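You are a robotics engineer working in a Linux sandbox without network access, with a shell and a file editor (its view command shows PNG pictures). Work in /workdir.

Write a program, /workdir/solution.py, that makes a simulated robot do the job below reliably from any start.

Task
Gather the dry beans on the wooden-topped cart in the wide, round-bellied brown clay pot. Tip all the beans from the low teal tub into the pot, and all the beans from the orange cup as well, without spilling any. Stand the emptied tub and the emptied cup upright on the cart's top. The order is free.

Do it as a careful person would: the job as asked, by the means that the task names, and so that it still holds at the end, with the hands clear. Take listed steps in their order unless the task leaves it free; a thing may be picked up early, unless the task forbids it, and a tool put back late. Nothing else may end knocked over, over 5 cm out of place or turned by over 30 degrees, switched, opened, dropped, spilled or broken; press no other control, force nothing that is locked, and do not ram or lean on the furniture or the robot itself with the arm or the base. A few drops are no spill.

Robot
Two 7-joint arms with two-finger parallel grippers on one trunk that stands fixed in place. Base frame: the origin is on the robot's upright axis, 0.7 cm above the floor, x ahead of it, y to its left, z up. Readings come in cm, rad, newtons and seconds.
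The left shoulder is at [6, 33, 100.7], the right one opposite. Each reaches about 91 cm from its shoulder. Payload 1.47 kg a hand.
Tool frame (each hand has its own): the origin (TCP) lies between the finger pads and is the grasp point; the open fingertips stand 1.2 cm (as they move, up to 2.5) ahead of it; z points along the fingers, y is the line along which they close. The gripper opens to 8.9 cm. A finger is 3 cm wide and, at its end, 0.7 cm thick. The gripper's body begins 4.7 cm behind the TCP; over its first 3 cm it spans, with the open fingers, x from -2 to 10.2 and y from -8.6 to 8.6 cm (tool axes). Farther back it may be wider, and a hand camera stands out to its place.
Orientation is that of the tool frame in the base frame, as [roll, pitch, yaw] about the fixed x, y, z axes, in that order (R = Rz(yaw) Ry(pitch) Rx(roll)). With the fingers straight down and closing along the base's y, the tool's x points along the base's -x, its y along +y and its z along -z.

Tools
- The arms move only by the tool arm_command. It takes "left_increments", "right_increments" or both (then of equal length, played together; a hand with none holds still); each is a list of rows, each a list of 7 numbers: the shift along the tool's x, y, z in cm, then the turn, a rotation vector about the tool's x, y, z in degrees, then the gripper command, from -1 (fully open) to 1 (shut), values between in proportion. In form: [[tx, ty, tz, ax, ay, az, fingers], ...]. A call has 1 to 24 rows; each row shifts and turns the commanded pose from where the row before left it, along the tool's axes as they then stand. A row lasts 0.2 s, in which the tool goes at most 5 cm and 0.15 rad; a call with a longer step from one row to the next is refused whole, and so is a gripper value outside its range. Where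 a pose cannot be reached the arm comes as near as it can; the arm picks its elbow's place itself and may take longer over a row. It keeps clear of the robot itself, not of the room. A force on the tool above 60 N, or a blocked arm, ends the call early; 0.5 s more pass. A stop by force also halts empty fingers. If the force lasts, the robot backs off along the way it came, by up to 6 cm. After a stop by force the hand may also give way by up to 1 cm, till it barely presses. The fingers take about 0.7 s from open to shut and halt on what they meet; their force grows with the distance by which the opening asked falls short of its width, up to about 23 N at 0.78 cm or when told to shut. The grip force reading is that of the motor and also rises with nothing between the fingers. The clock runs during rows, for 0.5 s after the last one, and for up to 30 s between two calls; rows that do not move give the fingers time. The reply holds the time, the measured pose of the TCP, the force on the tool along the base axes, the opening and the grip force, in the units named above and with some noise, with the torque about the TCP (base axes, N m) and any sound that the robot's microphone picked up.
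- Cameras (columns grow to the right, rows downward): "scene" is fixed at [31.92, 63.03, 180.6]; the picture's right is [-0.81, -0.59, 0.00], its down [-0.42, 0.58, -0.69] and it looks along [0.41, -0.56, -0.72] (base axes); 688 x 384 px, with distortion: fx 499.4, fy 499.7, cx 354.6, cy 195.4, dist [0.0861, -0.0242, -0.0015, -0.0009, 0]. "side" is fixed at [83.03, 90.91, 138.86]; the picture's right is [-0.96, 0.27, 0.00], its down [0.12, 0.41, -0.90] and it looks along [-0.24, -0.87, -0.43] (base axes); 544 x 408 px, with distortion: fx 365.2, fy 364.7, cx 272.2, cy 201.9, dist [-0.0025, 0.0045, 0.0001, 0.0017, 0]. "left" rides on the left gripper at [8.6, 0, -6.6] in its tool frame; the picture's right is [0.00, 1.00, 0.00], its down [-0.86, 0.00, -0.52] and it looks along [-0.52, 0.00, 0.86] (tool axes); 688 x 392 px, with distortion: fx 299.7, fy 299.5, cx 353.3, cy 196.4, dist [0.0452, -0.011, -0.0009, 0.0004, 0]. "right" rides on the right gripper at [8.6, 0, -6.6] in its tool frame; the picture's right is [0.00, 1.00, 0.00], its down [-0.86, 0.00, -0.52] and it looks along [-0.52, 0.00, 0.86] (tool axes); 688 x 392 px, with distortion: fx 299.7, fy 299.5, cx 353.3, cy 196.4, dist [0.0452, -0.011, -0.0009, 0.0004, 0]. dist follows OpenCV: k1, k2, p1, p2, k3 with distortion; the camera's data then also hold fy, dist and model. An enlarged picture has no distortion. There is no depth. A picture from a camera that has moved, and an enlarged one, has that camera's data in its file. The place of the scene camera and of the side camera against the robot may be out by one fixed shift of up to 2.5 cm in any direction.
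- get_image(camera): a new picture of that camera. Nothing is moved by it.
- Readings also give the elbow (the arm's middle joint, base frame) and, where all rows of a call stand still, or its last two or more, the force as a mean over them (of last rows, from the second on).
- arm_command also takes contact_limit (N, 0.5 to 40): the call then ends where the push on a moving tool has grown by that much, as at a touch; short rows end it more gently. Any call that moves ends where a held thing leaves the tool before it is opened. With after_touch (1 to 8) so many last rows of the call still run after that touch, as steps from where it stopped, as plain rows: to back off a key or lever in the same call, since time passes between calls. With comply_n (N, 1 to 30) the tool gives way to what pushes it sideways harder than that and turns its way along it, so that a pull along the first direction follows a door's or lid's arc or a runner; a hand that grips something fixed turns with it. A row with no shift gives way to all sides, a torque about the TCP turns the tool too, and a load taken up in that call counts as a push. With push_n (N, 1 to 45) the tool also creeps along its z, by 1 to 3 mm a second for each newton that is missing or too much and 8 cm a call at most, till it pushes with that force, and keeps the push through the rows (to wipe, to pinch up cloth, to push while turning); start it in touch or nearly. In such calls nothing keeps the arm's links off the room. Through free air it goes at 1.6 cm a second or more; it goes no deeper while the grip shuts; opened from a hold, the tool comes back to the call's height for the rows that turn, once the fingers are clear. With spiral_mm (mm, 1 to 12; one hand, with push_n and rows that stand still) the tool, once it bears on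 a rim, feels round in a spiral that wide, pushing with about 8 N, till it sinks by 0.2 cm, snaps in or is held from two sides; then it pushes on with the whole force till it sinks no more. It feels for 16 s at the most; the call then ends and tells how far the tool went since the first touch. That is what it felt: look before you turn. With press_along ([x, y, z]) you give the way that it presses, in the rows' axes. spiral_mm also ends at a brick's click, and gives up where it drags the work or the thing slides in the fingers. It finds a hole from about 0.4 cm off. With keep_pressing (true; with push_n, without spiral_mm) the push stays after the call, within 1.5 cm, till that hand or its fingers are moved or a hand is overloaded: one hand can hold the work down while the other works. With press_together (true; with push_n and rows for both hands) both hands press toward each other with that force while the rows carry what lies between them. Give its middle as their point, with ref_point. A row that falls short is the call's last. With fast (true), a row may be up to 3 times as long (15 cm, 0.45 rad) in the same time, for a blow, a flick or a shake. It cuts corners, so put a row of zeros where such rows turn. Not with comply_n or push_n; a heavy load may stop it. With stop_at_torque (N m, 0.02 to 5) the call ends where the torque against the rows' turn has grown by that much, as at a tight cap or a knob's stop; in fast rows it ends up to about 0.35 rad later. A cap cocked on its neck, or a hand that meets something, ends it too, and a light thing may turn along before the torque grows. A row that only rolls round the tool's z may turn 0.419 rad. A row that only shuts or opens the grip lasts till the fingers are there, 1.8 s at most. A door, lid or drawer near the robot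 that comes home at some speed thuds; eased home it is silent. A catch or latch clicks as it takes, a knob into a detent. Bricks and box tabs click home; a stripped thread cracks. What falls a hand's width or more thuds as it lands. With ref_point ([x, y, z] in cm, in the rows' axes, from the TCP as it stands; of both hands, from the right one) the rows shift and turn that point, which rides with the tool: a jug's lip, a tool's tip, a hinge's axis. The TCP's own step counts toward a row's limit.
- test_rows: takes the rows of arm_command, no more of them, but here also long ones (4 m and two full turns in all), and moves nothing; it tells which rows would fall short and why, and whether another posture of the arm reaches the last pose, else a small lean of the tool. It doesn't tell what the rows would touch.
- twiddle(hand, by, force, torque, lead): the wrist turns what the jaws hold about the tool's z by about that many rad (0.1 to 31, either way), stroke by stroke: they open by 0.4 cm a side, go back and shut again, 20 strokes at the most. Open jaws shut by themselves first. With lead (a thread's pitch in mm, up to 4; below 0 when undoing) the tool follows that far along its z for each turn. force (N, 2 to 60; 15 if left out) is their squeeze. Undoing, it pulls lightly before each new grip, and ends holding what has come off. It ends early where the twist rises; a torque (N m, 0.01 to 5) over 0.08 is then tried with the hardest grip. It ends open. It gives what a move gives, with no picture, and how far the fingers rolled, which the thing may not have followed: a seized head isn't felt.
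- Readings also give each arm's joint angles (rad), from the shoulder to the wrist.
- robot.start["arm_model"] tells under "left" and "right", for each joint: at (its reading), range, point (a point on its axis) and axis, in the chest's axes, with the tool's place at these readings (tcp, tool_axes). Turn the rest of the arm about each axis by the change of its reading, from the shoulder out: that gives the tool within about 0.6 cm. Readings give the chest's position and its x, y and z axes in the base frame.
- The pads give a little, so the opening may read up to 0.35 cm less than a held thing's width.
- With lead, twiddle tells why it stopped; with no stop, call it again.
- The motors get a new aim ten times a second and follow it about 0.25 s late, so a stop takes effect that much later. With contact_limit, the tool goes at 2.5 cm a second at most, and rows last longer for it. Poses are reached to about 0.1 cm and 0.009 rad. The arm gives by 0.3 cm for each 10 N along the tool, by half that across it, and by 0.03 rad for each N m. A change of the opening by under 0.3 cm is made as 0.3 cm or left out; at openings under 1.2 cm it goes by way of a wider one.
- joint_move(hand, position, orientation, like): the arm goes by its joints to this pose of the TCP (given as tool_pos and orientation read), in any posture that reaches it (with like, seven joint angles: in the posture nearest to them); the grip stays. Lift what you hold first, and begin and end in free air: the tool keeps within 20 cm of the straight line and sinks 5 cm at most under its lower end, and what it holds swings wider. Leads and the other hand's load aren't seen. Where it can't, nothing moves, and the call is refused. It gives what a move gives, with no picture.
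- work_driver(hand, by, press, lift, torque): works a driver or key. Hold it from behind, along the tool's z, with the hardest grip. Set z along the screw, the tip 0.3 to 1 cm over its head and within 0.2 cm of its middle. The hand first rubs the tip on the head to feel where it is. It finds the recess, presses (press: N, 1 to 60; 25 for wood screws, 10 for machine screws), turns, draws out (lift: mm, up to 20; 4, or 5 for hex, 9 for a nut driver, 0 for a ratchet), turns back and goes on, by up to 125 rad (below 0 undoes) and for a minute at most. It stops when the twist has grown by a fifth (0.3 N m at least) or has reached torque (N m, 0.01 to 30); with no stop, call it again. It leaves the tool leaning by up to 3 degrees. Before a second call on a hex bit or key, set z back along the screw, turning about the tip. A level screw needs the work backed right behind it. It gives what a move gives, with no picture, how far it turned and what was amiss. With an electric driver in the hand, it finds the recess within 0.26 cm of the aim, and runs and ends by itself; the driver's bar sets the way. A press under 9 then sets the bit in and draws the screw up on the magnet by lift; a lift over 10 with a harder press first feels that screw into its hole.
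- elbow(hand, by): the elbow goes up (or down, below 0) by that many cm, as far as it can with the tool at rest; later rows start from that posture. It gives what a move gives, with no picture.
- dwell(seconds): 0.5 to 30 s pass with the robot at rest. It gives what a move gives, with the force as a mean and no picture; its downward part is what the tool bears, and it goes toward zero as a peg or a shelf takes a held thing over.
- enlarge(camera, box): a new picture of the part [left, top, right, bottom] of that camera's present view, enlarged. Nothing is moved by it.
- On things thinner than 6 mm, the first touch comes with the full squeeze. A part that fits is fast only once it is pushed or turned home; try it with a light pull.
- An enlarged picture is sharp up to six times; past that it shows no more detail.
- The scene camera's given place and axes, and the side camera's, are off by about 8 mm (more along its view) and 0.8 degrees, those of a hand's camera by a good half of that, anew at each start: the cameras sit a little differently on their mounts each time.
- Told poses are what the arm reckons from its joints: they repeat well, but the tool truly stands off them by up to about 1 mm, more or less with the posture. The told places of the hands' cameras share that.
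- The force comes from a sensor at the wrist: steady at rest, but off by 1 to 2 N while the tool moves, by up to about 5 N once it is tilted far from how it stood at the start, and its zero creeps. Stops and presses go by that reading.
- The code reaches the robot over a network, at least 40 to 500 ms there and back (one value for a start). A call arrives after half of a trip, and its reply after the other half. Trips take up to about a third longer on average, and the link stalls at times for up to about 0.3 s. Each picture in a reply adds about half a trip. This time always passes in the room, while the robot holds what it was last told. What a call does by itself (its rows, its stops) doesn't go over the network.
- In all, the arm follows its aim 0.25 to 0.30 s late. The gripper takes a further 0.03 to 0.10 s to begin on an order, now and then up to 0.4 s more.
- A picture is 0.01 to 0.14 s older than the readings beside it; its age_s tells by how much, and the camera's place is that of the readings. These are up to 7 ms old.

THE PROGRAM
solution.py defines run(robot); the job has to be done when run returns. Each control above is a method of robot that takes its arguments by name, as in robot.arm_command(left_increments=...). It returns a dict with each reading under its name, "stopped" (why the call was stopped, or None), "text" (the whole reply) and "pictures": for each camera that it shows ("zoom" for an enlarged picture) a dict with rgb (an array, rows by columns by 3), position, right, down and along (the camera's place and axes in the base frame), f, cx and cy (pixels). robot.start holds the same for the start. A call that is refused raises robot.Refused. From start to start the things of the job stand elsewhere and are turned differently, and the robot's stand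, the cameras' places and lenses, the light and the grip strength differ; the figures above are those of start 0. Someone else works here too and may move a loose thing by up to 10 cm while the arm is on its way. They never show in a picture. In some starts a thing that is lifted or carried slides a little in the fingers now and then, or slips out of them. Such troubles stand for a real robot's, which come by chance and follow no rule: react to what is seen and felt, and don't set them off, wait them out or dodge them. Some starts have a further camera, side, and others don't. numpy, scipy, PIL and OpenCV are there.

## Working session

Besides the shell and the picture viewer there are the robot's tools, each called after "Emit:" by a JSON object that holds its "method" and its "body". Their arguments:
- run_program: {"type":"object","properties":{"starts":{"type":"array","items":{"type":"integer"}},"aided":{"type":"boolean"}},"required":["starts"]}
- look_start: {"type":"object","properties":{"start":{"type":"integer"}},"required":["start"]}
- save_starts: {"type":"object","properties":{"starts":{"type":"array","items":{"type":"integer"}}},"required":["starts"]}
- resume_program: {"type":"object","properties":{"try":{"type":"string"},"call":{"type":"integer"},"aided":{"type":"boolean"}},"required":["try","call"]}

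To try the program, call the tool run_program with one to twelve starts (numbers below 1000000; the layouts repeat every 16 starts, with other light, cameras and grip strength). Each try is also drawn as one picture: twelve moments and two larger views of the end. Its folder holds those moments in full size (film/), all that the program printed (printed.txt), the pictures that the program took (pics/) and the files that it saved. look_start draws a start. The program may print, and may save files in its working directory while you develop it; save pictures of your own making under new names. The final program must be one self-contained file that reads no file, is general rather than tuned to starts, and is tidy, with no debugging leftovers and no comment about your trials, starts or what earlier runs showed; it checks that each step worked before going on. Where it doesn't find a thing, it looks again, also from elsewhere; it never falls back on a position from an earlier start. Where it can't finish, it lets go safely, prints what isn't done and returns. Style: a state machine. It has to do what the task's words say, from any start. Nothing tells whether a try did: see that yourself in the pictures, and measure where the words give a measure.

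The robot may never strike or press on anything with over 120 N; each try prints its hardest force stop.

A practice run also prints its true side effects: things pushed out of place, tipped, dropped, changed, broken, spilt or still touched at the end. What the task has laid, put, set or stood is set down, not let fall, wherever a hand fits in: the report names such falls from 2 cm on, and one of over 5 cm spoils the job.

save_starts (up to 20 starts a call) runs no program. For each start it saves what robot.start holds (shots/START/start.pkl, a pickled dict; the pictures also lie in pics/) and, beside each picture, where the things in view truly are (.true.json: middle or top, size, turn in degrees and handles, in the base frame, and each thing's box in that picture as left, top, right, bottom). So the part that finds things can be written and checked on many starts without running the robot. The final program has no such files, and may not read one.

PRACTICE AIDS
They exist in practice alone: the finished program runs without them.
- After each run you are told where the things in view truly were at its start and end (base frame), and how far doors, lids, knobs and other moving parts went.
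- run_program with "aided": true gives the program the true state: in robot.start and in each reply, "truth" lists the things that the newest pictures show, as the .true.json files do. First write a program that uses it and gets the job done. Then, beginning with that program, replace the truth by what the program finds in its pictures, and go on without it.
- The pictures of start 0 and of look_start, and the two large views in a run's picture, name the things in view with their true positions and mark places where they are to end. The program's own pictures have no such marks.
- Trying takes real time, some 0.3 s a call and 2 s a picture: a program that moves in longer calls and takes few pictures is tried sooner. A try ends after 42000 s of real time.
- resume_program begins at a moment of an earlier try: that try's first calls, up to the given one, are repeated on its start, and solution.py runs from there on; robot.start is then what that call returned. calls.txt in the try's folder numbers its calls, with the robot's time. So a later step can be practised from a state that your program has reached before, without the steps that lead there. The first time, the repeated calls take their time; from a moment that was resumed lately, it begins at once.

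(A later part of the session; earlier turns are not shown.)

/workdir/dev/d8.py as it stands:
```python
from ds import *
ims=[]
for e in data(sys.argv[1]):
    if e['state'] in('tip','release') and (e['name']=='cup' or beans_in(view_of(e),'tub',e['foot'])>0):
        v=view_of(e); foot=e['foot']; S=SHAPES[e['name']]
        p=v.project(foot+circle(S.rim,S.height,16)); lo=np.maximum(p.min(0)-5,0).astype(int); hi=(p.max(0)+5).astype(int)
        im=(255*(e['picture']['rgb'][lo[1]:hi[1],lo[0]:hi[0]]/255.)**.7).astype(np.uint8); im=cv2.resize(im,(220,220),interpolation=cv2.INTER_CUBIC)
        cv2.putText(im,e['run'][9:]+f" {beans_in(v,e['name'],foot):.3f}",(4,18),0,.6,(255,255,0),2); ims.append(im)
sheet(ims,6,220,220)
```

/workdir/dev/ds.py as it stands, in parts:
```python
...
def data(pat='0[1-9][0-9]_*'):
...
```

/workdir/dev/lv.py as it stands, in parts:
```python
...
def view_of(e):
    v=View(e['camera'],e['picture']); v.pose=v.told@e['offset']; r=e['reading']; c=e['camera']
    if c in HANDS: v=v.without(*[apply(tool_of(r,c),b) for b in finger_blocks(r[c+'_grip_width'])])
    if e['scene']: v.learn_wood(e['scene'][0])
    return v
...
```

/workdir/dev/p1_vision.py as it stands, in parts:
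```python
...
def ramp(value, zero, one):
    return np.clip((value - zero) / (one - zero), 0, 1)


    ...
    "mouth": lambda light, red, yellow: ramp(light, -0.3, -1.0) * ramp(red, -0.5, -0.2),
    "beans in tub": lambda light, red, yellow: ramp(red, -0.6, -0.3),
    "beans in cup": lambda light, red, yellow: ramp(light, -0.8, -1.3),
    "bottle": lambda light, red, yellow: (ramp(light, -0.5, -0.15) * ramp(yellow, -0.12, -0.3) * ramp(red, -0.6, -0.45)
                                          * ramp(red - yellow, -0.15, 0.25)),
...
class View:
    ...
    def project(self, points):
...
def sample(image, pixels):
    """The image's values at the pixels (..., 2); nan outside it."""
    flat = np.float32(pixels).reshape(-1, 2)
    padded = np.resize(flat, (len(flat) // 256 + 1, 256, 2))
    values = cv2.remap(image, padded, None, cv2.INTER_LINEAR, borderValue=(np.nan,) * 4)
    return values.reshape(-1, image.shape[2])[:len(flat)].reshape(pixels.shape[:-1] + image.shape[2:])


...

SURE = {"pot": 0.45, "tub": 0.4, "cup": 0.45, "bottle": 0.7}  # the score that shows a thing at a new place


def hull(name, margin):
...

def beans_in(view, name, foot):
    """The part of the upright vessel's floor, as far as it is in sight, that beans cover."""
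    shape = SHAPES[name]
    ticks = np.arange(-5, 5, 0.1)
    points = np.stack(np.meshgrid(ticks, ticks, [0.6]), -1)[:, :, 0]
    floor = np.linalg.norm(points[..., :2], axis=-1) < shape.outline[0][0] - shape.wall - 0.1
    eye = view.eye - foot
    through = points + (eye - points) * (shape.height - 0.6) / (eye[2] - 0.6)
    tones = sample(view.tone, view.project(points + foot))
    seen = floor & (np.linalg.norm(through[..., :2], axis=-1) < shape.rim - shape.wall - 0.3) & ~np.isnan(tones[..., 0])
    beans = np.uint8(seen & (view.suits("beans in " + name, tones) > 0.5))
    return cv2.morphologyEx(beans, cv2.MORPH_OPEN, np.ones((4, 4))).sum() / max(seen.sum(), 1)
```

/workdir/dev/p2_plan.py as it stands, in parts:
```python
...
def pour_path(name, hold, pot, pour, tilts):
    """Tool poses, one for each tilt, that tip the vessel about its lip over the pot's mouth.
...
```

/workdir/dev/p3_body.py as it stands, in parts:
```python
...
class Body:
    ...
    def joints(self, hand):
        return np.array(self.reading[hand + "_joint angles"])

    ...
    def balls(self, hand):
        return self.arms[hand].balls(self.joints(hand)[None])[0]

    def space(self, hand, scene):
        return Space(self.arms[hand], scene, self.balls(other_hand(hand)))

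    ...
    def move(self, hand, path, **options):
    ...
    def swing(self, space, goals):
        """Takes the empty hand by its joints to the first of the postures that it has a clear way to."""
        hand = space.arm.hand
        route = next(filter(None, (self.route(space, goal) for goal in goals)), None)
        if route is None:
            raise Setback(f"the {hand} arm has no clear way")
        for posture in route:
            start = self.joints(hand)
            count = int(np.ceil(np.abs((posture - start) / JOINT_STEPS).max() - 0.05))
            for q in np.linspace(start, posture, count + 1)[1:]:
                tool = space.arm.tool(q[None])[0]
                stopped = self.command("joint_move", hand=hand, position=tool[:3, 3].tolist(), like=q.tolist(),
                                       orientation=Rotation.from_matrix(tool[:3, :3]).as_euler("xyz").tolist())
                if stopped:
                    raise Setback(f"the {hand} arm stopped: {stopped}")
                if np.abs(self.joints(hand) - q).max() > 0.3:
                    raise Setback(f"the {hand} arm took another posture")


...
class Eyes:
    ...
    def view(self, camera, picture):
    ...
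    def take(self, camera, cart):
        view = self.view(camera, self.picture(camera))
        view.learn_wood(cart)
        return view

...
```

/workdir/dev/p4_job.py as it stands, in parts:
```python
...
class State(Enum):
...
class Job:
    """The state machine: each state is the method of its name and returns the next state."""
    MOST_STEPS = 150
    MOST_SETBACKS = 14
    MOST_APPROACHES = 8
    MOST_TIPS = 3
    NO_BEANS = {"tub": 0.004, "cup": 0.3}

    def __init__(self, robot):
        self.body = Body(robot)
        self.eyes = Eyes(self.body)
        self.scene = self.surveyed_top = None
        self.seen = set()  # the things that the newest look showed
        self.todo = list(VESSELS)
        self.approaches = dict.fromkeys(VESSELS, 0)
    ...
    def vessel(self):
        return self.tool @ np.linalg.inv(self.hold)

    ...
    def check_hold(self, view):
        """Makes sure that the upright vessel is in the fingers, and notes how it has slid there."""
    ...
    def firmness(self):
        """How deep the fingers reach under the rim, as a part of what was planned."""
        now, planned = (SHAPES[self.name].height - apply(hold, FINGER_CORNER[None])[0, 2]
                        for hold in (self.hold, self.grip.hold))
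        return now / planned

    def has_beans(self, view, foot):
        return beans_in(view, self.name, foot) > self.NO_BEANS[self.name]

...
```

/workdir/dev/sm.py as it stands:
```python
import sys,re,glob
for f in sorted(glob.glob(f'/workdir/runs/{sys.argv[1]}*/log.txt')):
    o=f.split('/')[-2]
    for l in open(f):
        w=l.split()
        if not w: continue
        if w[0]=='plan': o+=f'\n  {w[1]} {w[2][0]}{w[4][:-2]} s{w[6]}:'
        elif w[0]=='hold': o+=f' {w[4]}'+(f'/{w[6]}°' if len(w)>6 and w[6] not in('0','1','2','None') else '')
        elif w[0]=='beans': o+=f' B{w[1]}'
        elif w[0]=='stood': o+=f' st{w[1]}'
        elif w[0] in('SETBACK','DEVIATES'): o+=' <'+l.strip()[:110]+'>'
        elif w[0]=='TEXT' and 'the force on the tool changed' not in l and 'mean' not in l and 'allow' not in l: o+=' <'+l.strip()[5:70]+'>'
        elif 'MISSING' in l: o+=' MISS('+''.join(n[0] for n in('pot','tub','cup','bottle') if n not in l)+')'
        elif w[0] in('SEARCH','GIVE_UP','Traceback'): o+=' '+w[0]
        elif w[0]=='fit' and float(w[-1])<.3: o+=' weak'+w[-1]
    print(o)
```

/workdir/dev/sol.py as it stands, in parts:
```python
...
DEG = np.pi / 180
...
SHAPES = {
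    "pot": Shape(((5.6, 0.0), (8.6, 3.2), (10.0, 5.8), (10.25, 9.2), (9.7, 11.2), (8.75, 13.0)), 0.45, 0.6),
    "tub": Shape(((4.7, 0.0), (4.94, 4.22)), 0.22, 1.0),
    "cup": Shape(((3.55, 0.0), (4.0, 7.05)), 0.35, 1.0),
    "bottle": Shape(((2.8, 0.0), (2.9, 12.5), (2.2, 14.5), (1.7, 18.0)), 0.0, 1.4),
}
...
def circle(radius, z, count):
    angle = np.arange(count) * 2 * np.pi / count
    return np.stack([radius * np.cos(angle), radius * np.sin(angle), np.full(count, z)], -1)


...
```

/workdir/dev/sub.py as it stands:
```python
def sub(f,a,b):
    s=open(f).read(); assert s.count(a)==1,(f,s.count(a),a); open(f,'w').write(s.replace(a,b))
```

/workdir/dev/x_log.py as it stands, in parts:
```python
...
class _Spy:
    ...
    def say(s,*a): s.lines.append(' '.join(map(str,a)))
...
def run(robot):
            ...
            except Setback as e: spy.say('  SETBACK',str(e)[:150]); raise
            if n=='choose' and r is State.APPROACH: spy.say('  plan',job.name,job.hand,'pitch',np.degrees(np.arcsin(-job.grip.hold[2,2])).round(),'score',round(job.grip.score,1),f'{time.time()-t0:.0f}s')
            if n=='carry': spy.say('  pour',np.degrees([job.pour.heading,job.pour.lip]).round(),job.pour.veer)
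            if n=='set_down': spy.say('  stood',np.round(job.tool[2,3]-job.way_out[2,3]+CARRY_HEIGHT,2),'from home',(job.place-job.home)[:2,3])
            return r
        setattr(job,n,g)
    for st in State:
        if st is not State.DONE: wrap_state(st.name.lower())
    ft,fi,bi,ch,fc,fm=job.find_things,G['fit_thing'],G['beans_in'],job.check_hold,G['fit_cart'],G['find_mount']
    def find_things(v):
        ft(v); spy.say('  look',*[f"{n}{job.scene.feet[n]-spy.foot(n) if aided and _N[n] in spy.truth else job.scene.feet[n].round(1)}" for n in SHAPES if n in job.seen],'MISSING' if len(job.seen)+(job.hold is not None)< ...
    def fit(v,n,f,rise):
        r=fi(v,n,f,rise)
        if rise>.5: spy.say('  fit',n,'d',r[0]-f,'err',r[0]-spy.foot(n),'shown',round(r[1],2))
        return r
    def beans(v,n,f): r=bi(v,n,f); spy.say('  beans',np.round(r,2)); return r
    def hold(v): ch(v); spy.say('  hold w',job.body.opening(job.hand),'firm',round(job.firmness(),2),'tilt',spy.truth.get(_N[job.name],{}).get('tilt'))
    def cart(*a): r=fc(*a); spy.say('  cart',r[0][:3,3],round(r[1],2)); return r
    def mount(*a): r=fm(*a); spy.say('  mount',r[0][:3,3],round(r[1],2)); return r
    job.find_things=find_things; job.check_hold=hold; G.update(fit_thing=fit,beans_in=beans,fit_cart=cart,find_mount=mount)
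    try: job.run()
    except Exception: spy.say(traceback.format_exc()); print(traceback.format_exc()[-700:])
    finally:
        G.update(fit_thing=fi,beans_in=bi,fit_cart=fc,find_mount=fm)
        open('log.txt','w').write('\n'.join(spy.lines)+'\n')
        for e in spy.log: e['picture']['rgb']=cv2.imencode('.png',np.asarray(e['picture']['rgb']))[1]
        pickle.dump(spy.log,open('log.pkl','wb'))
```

View /workdir/pics/a.png

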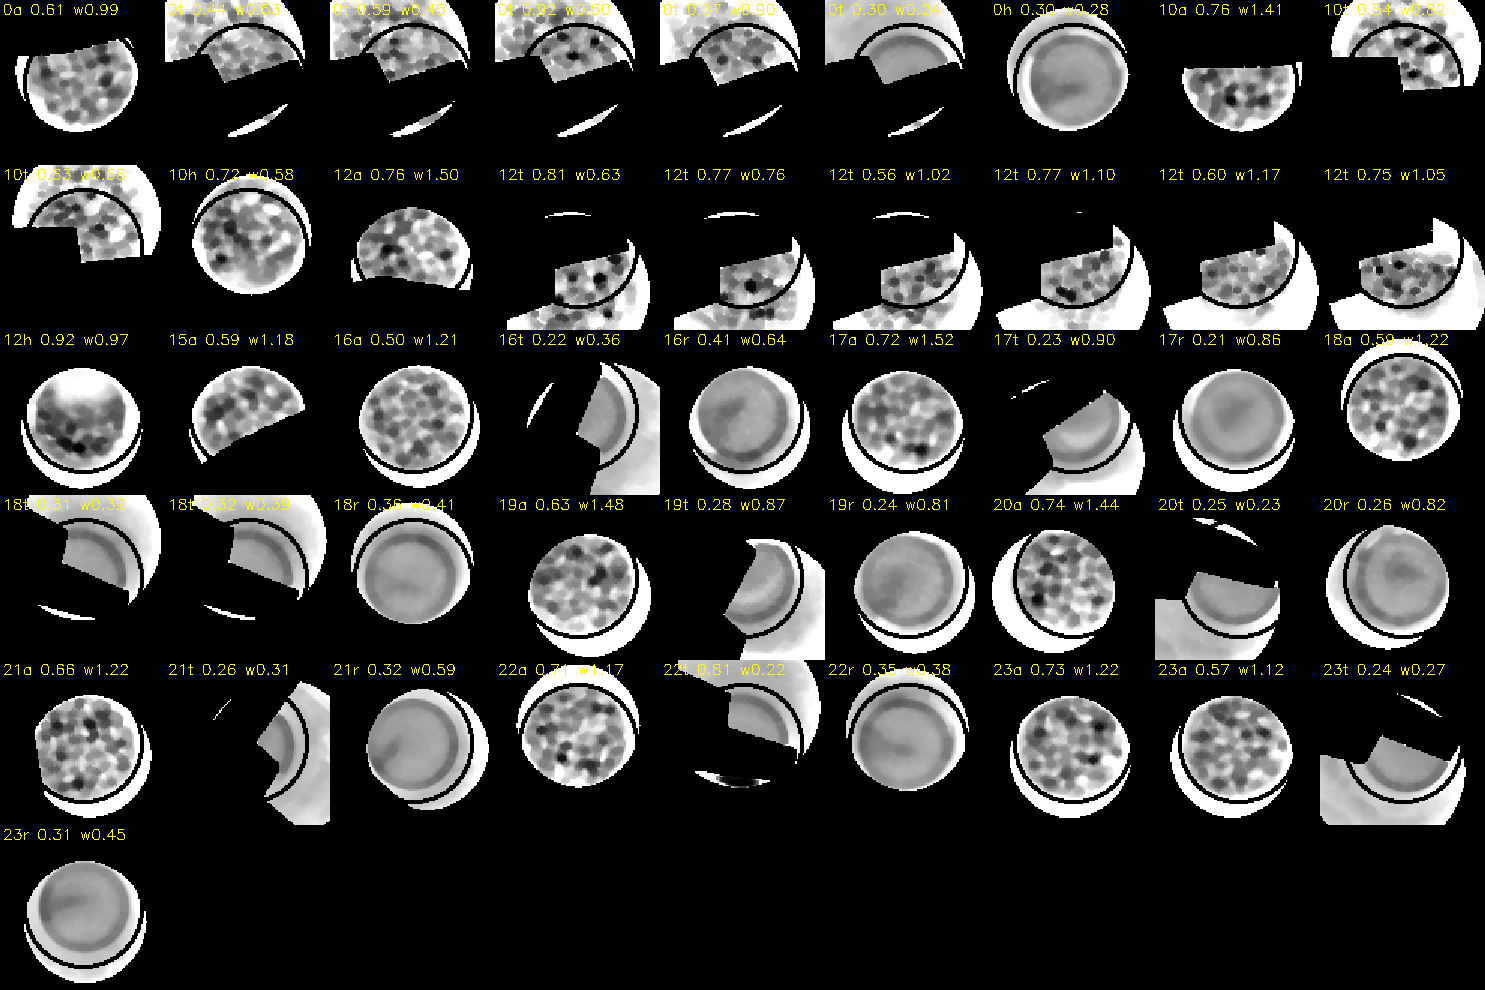

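```bash
cd /workdir/dev; python3 - <<'EOF'
from sub import sub
s=open('p1_vision.py').read(); i=s.index('def beans_in(')
s=s[:i]+'''def mottle(view, name, foot):
    """The sharpest change of tone along circles on the upright vessel's floor.

    A bare floor's shading and reflections run in rings or are soft; beans' outlines are not.
    """
    shape, level = SHAPES[name], 0.6
    ticks = np.arange(-6.05, 6.1, 0.1)
    points = np.stack(np.meshgrid(ticks, ticks, [level]), -1)[:, :, 0]
    radius = np.linalg.norm(points[..., :2], axis=-1, keepdims=True)
    eye = view.eye - foot
    through = points + (eye - points) * (shape.height - level) / (eye[2] - level)
    sides = []
    for way in (-0.25, 0.25):
        tones = sample(view.tone, view.project(foot + points + way * np.cross(points, [0, 0, 1]) / radius))
        sides.append(cv2.blur(np.nan_to_num(tones @ OWN_COLOUR[name], nan=1e4), (3, 3)))
    seen = ((radius[..., 0] < shape.outline[0][0] - 0.2) & (cv2.dilate(np.maximum(*sides), np.ones((5, 5))) < 100)
            & (np.linalg.norm(through[..., :2], axis=-1) < shape.rim - shape.wall - 0.4))
    return np.abs(sides[0] - sides[1])[seen].max(initial=0.0)
'''
open('p1_vision.py','w').write(s)
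sub('p1_vision.py','''    "beans in tub": lambda light, red, yellow: ramp(red, -0.6, -0.3),
    "beans in cup": lambda light, red, yellow: ramp(light, -0.8, -1.3),
''','')
sub('p1_vision.py','''at a new place
''','''at a new place
OWN_COLOUR = {"tub": (1, -1, 0), "cup": (1, 0.5, 0)}  # weights of a tone that set each vessel off from beans
''')
sub('p4_job.py','beans_in(view, self.name, foot) > self.NO_BEANS[self.name]','mottle(view, self.name, foot) > self.BARE_FLOOR')
sub('p4_job.py','NO_BEANS = {"tub": 0.004, "cup": 0.3}','BARE_FLOOR = 0.35  # the most mottle that an empty vessel shows')
sub('p3_body.py','''                if np.abs(self.joints(hand) - q).max() > 0.3:
''','''                if np.abs(self.balls(hand) - space.arm.balls(q[None]))[0, 4:].max() > 5:
''')
EOF
sed -i "s/G\['beans_in'\]/G['mottle']/; s/beans_in=/mottle=/g" x_log.py; sed -i 's/beans_in(v,/mottle(v,/; s/beans_in(view_of(e),.tub.,e\[.foot.\])>0/mottle(view_of(e),"tub",e["foot"])>.25/' d8.py
cat > x_beans.py <<'EOF'

_Job=Job
class Job(_Job):
    def __init__(s,r): super().__init__(r); s.todo=['cup']
    def tip(self):
        top=104; self.tips['cup']=3
        for k in range(9):
            tilts=np.linspace(0,top*DEG,16)
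            self.tipping,_=pour_path(self.name,self.hold,self.scene.feet["pot"],self.pour,tilts)
            self.body.move(self.hand,self.tipping+self.tipping[-2::-1]); self.tipping=None
            v=self.eyes.take(self.hand,self.scene.cart); self.check_hold(v)
            a=mottle(v,self.name,self.vessel[:3,3])
            f=self.vessel[:3,3]; t=sample(v.tone,v.project(f+np.concatenate([circle(r,.6,40) for r in (1,1.5,2)])))@[1,.5,0]; t=t[~np.isnan(t)]
            self.body.robot.say('  top',top,t.std())
            if a<.3 or t.std()<.13 or self.firmness()<.55: break
            top+=2.5
        return State.GO_BACK
    def finish(s): return State.DONE
EOF
sh mk.sh x_beans x_log; cat > d10.py <<'EOF'
from ds import *
R={}
for e in data(sys.argv[1]):
    if e['state'] in('tip','release','high','approach','go_back'):
        R.setdefault((e['name'],e['state']),[]).append(f"{e['run'][9:]}:{mottle(view_of(e),e['name'],e['foot']):.2f}")
for k,r in sorted(R.items()): print(k,' '.join(r))
EOF
python3 d10.py '01*'
```

```text
('cup', 'approach') 0:0.97 10:1.14 12:1.18 15:1.06 16:1.06 17:0.96 18:1.04 19:1.05 20:1.13 21:1.12 22:1.07 23:1.11 23:0.97
('cup', 'go_back') 0:0.15 10:1.53 12:1.72 16:0.17 17:0.22 18:0.21 19:0.81 20:0.27 21:0.19 22:0.15 23:0.64
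('cup', 'high') 0:0.44 10:1.10 12:0.81
('cup', 'release') 16:0.56 17:0.27 18:0.16 19:0.36 20:0.41 21:0.23 22:0.22 23:0.19
('cup', 'tip') 0:0.87 0:1.22 0:1.17 0:1.04 0:0.30 10:1.54 10:1.35 12:1.47 12:1.13 12:1.01 12:1.78 12:1.57 12:1.70 16:0.18 17:0.25 18:0.16 18:0.12 19:0.75 20:0.19 21:0.13 22:0.30 23:0.36
('tub', 'approach') 0:1.40 10:1.01 12:1.04 15:1.04 16:1.30 17:1.14 18:1.37 19:1.54 19:1.36 20:1.17 21:1.26 21:0.89 22:1.38 23:1.30
('tub', 'go_back') 0:1.26 10:1.44 12:1.22 15:1.70 16:0.59 17:0.50 18:0.23 19:0.20 20:0.28 21:0.81 21:0.12 22:0.21 23:0.17
('tub', 'high') 0:1.22 10:1.22 12:1.20 15:1.16
('tub', 'release') 16:0.30 17:0.18 18:0.18 19:0.18 20:0.22 21:0.87 21:0.28 22:0.25 23:0.23
('tub', 'tip') 0:1.56 0:1.74 0:1.81 0:1.91 0:1.53 10:1.45 10:1.63 10:1.49 10:1.46 10:1.50 12:1.57 12:2.04 12:1.60 12:1.66 12:1.34 15:1.71 15:1.68 16:0.17 17:0.59 18:0.15 19:0.18 20:0.18 21:0.98 21:0.13 22:0.27 23:0.15
```

Emit:
{"method": "run_program", "body": {"starts": [25,26,27,28,29,30], "aided": true}}

```text
start 25: the program ran to its end; ended at 142 s after 86 calls; force stops 0; side effects: none; picture: runs/017_start25/film.png
truly, at the start (base frame, cm): bean cup middle [55.8, -21.6, 88.3], turned 149.0 degrees; clay pot middle [75.0, -13.0, 91.3], turned 161.0 degrees; white cart top top [73.2, -26.3, 84.8], turned -50.0 degrees; small tub middle [80.1, -38.1, 86.9], turned 103.0 degrees
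truly, at the end (base frame, cm): bean cup middle [70.3, -29.3, 88.3], turned 131.0 degrees; clay pot middle [75.0, -13.0, 91.3], turned 161.0 degrees; white cart top top [73.2, -26.3, 84.8], turned -50.0 degrees; small tub middle [80.1, -38.1, 86.9], turned 103.0 degrees; baby lotion bottle middle [89.1, -60.5, 93.8], turned -80.0 degrees; white cart drawer middle [58.3, -17.8, 71.7], slid to 0.0 (shut 0.0, open 26.5)
truly, parts that move: white cart drawer slides from 0 (shut) to 265 (open) mm: 0 at the start, 0 to 0 on the way, 0 at the end; white cart side top drawer slides from 0 (shut) to 265 (open) mm: 0 at the start, 0 to 0 on the way, 0 at the end
APPROACH: the left arm took another posture

start 26: the program ran to its end; ended at 128 s after 77 calls; force stops 0; side effects: none; picture: runs/017_start26/film.png
truly, at the start (base frame, cm): bean cup middle [88.2, 21.8, 90.1], turned 94.0 degrees; clay pot middle [75.5, 0.7, 93.1], turned -87.0 degrees; small tub middle [76.2, -34.2, 88.7], turned 5.0 degrees; baby lotion bottle middle [60.7, -32.2, 95.6], turned -126.0 degrees
truly, at the end (base frame, cm): bean cup middle [68.6, -15.2, 90.1], turned 53.0 degrees; clay pot middle [75.5, 0.7, 93.1], turned -87.0 degrees; small tub middle [76.2, -34.2, 88.7], turned 5.0 degrees; baby lotion bottle middle [60.7, -32.2, 95.6], turned -126.0 degrees; white cart side top drawer middle [69.5, -32.6, 71.9], slid to 0.0 (shut 0.0, open 26.5)
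truly, parts that move: white cart drawer slides from 0 (shut) to 265 (open) mm: 0 at the start, 0 to 0 on the way, 0 at the end; white cart side top drawer slides from 0 (shut) to 265 (open) mm: 0 at the start, 0 to 0 on the way, 0 at the end; white cart side third drawer slides from 0 (shut) to 265 (open) mm: 0 at the start, 0 to 0 on the way, 0 at the end

start 27: the program ran to its end; ended at 132 s after 75 calls; force stops 0; side effects: none; picture: runs/017_start27/film.png
truly, at the start (base frame, cm): bean cup middle [62.3, 6.7, 88.6], turned -104.0 degrees; clay pot middle [71.5, -17.6, 91.6], turned 142.0 degrees; small tub middle [92.0, -27.5, 87.2], turned 118.0 degrees
truly, at the end (base frame, cm): bean cup middle [78.7, -34.3, 88.6], turned -110.0 degrees; clay pot middle [71.5, -17.6, 91.6], turned 142.0 degrees; small tub middle [92.0, -27.5, 87.2], turned 118.0 degrees; baby lotion bottle middle [97.5, -44.8, 94.1], turned -71.0 degrees; white cart side top drawer middle [95.3, -37.9, 70.4], slid to 0.0 (shut 0.0, open 26.5)
truly, parts that move: white cart drawer slides from 0 (shut) to 265 (open) mm: 0 at the start, 0 to 0 on the way, 0 at the end; white cart side top drawer slides from 0 (shut) to 265 (open) mm: 0 at the start, 0 to 0 on the way, 0 at the end; white cart side third drawer slides from 0 (shut) to 265 (open) mm: 0 at the start, 0 to 0 on the way, 0 at the end

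start 28: the program ran to its end; ended at 124 s after 79 calls; force stops 0; side effects: none; picture: runs/017_start28/film.png
truly, at the start (base frame, cm): bean cup middle [56.0, 7.2, 89.0], turned 169.0 degrees; clay pot middle [75.1, 14.2, 91.9], turned -16.0 degrees; white cart top top [72.0, -3.5, 85.4], turned -94.0 degrees; small tub middle [65.1, -31.2, 87.6], turned 173.0 degrees
truly, at the end (base frame, cm): bean cup middle [69.1, -2.0, 89.0], turned 145.0 degrees; clay pot middle [75.1, 14.2, 91.9], turned -16.0 degrees; white cart top top [72.0, -3.5, 85.4], turned -94.0 degrees; small tub middle [65.1, -31.2, 87.6], turned 173.0 degrees; white cart drawer middle [67.2, 12.8, 72.3], slid to 0.0 (shut 0.0, open 26.5); baby lotion bottle middle [59.5, -46.0, 94.4], turned -124.0 degrees
truly, parts that move: white cart drawer slides from 0 (shut) to 265 (open) mm: 0 at the start, 0 to 0 on the way, 0 at the end; white cart side top drawer slides from 0 (shut) to 265 (open) mm: 0 at the start, 0 to 0 on the way, 0 at the end

start 29: the program ran to its end; ended at 91 s after 66 calls; force stops 0; side effects: none; picture: runs/017_start29/film.png
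truly, at the start (base frame, cm): bean cup middle [61.5, -50.6, 88.3], turned 92.0 degrees; clay pot middle [36.1, -56.5, 91.3], turned -109.0 degrees; white cart top top [46.4, -63.6, 84.8], turned -84.0 degrees; small tub middle [44.3, -81.1, 86.9], turned -57.0 degrees
truly, at the end (base frame, cm): bean cup middle [42.1, -41.1, 88.3], turned 92.0 degrees; clay pot middle [36.1, -56.5, 91.3], turned -109.0 degrees; white cart top top [46.4, -63.6, 84.8], turned -84.0 degrees; small tub middle [44.3, -81.1, 86.9], turned -57.0 degrees; white cart drawer middle [38.6, -48.4, 71.6], slid to 0.0 (shut 0.0, open 26.5)
truly, parts that move: white cart drawer slides from 0 (shut) to 265 (open) mm: 0 at the start, 0 to 0 on the way, 0 at the end

start 30: the program ran to its end; ended at 190 s after 86 calls; force stops 0; side effects: none; picture: runs/017_start30/film.png
truly, at the start (base frame, cm): bean cup middle [35.0, -6.8, 88.2], turned 105.0 degrees; clay pot middle [58.0, -2.5, 91.2], turned -126.0 degrees; white cart top top [71.0, -22.5, 84.7], turned -46.0 degrees; small tub middle [68.5, -28.4, 86.8], turned -2.0 degrees
truly, at the end (base frame, cm): bean cup middle [55.7, 14.5, 88.2], turned 127.0 degrees; clay pot middle [58.0, -2.5, 91.2], turned -126.0 degrees; white cart top top [71.0, -22.5, 84.7], turned -46.0 degrees; small tub middle [68.5, -28.4, 86.8], turned -2.0 degrees
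truly, parts that move: white cart drawer slides from 0 (shut) to 265 (open) mm: 0 at the start, 0 to 0 on the way, 0 at the end
```

```bash
cd /workdir/dev; python3 sm.py 017 | cut -c1-600; python3 d8.py '017*'
```

```text
017_start25
  cup r45 s2.4: <DEVIATES [-0.07 -0.58 -0.65  1.9   0.83  1.71 -1.47] [-0.47  0.14  0.25 -0.03  0.17  0.2  -0.13] None> <SETBACK the left arm took another posture>
  cup r45 s2.4: 0.9 0.98 0.95 0.92/3° B1.23 0.74/10° B1.22 0.65/12° B0.94 0.6/16° B1.19 0.55/22° B1.11 0.55/25° B1.03 0.59/27° B0.94 0.09/18° B0.43 -0.08/18° -0.08/19° st-0.68 B0.21
017_start26
  cup l45 s2.1: <DEVIATES [ 0.91 -0.08  0.13  1.71  0.21  1.6  -1.91] [ 0.11  0.   -0.11 -0.   -0.01  0.    0.01] None> <DEVIATES [-0.56  0.05  0.14  1.35  0.07  1.43  1.29] [-0.13  0.01  0.14 -0.01 -0.01  0.01  0.01] None> 0.99 0.8 0.97 0.88/4° B1.21 0.79/7° B1.15 0.67/8° B0.98 0.65/8° B1.06 0.66/8° B0.65 0.63/8° B0.28 0.64/8° 0.67/8° st-0.27 B0.21
017_start27
  cup r54 s3.1: <DEVIATES [ 0.81  0.05 -0.17  1.62 -0.13  0.98 -0.4 ] [ 0.09  0.   -0.09 -0.    0.01 -0.   -0.01] None> 0.93 0.92 0.93 0.94 B1.24 0.95 B1.0 0.68/9° B1.28 0.64/9° B1.21 0.6/9° B1.42 0.61/9° B0.68 0.61/9° B0.27 0.62/9° 0.58/9° st-0.57 B0.3
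017_start28
  cup l45 s2.3: <DEVIATES [ 0.66 -0.05 -0.05  1.72 -0.14  1.73 -1.86] [-0.1  -0.    0.1   0.    0.01 -0.   -0.01] None> <DEVIATES [ 0.62 -0.05 -0.    1.8  -0.31  1.47 -1.11] [-0.09  0.    0.08 -0.01  0.01  0.   -0.01] None> <DEVIATES [ 0.69 -0.06 -0.05  1.88 -0.49  1.21 -0.35] [-0.17  0.    0.16 -0.    0.01 -0.   -0.01] None> <DEVIATES [ 0.75 -0.06 -0.1   1.96 -0.66  0.95  0.41] [-0.25 -0.    0.24  0.01  0.01 -0.01 -0.01] None> 0.97 0.95 0.98 0.97 B1.32 0.98 B1.08 1.03 B1.36 0.95 B1.18 0.75/6° B0.77 0.65/12° B0.41 0.64/12° B0.43 0.64/12° 0.68/12° st-0.02 B0.2
017_start29
  cup r37 s1.5: <DEVIATES [ 0.91  0.02 -0.2   1.38  0.11  1.73 -2.05] [-0.1   0.    0.1  -0.    0.    0.   -0.01] None> <DEVIATES [ 0.86 -0.07 -0.4   1.63  0.22  1.56 -1.94] [-0.19  0.01  0.18 -0.    0.02 -0.   -0.01] None> <DEVIATES [-0.1  -0.06 -0.15  2.14 -1.05  0.32  1.15] [ 0.11  0.   -0.1  -0.   -0.01  0.01  0.02] None> 0.99 0.97 0.98 0.95 B1.21 0.85/3° B1.22 0.51/3° B1.26 0.54/3° 0.49/3° st0.02 B0.84
017_start30
  cup l54 s3.1: 0.99 0.99 0.96 0.92/3° B1.32 0.93 B1.1 0.89/5° B1.09 0.8/7° B1.33 0.74/12° B0.67 0.7/21° B0.86 0.71/21° B0.84 0.76/21° B0.86 0.76/26° B0.99 0.75/26° 0.83/26° st0.88 B0.16
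```

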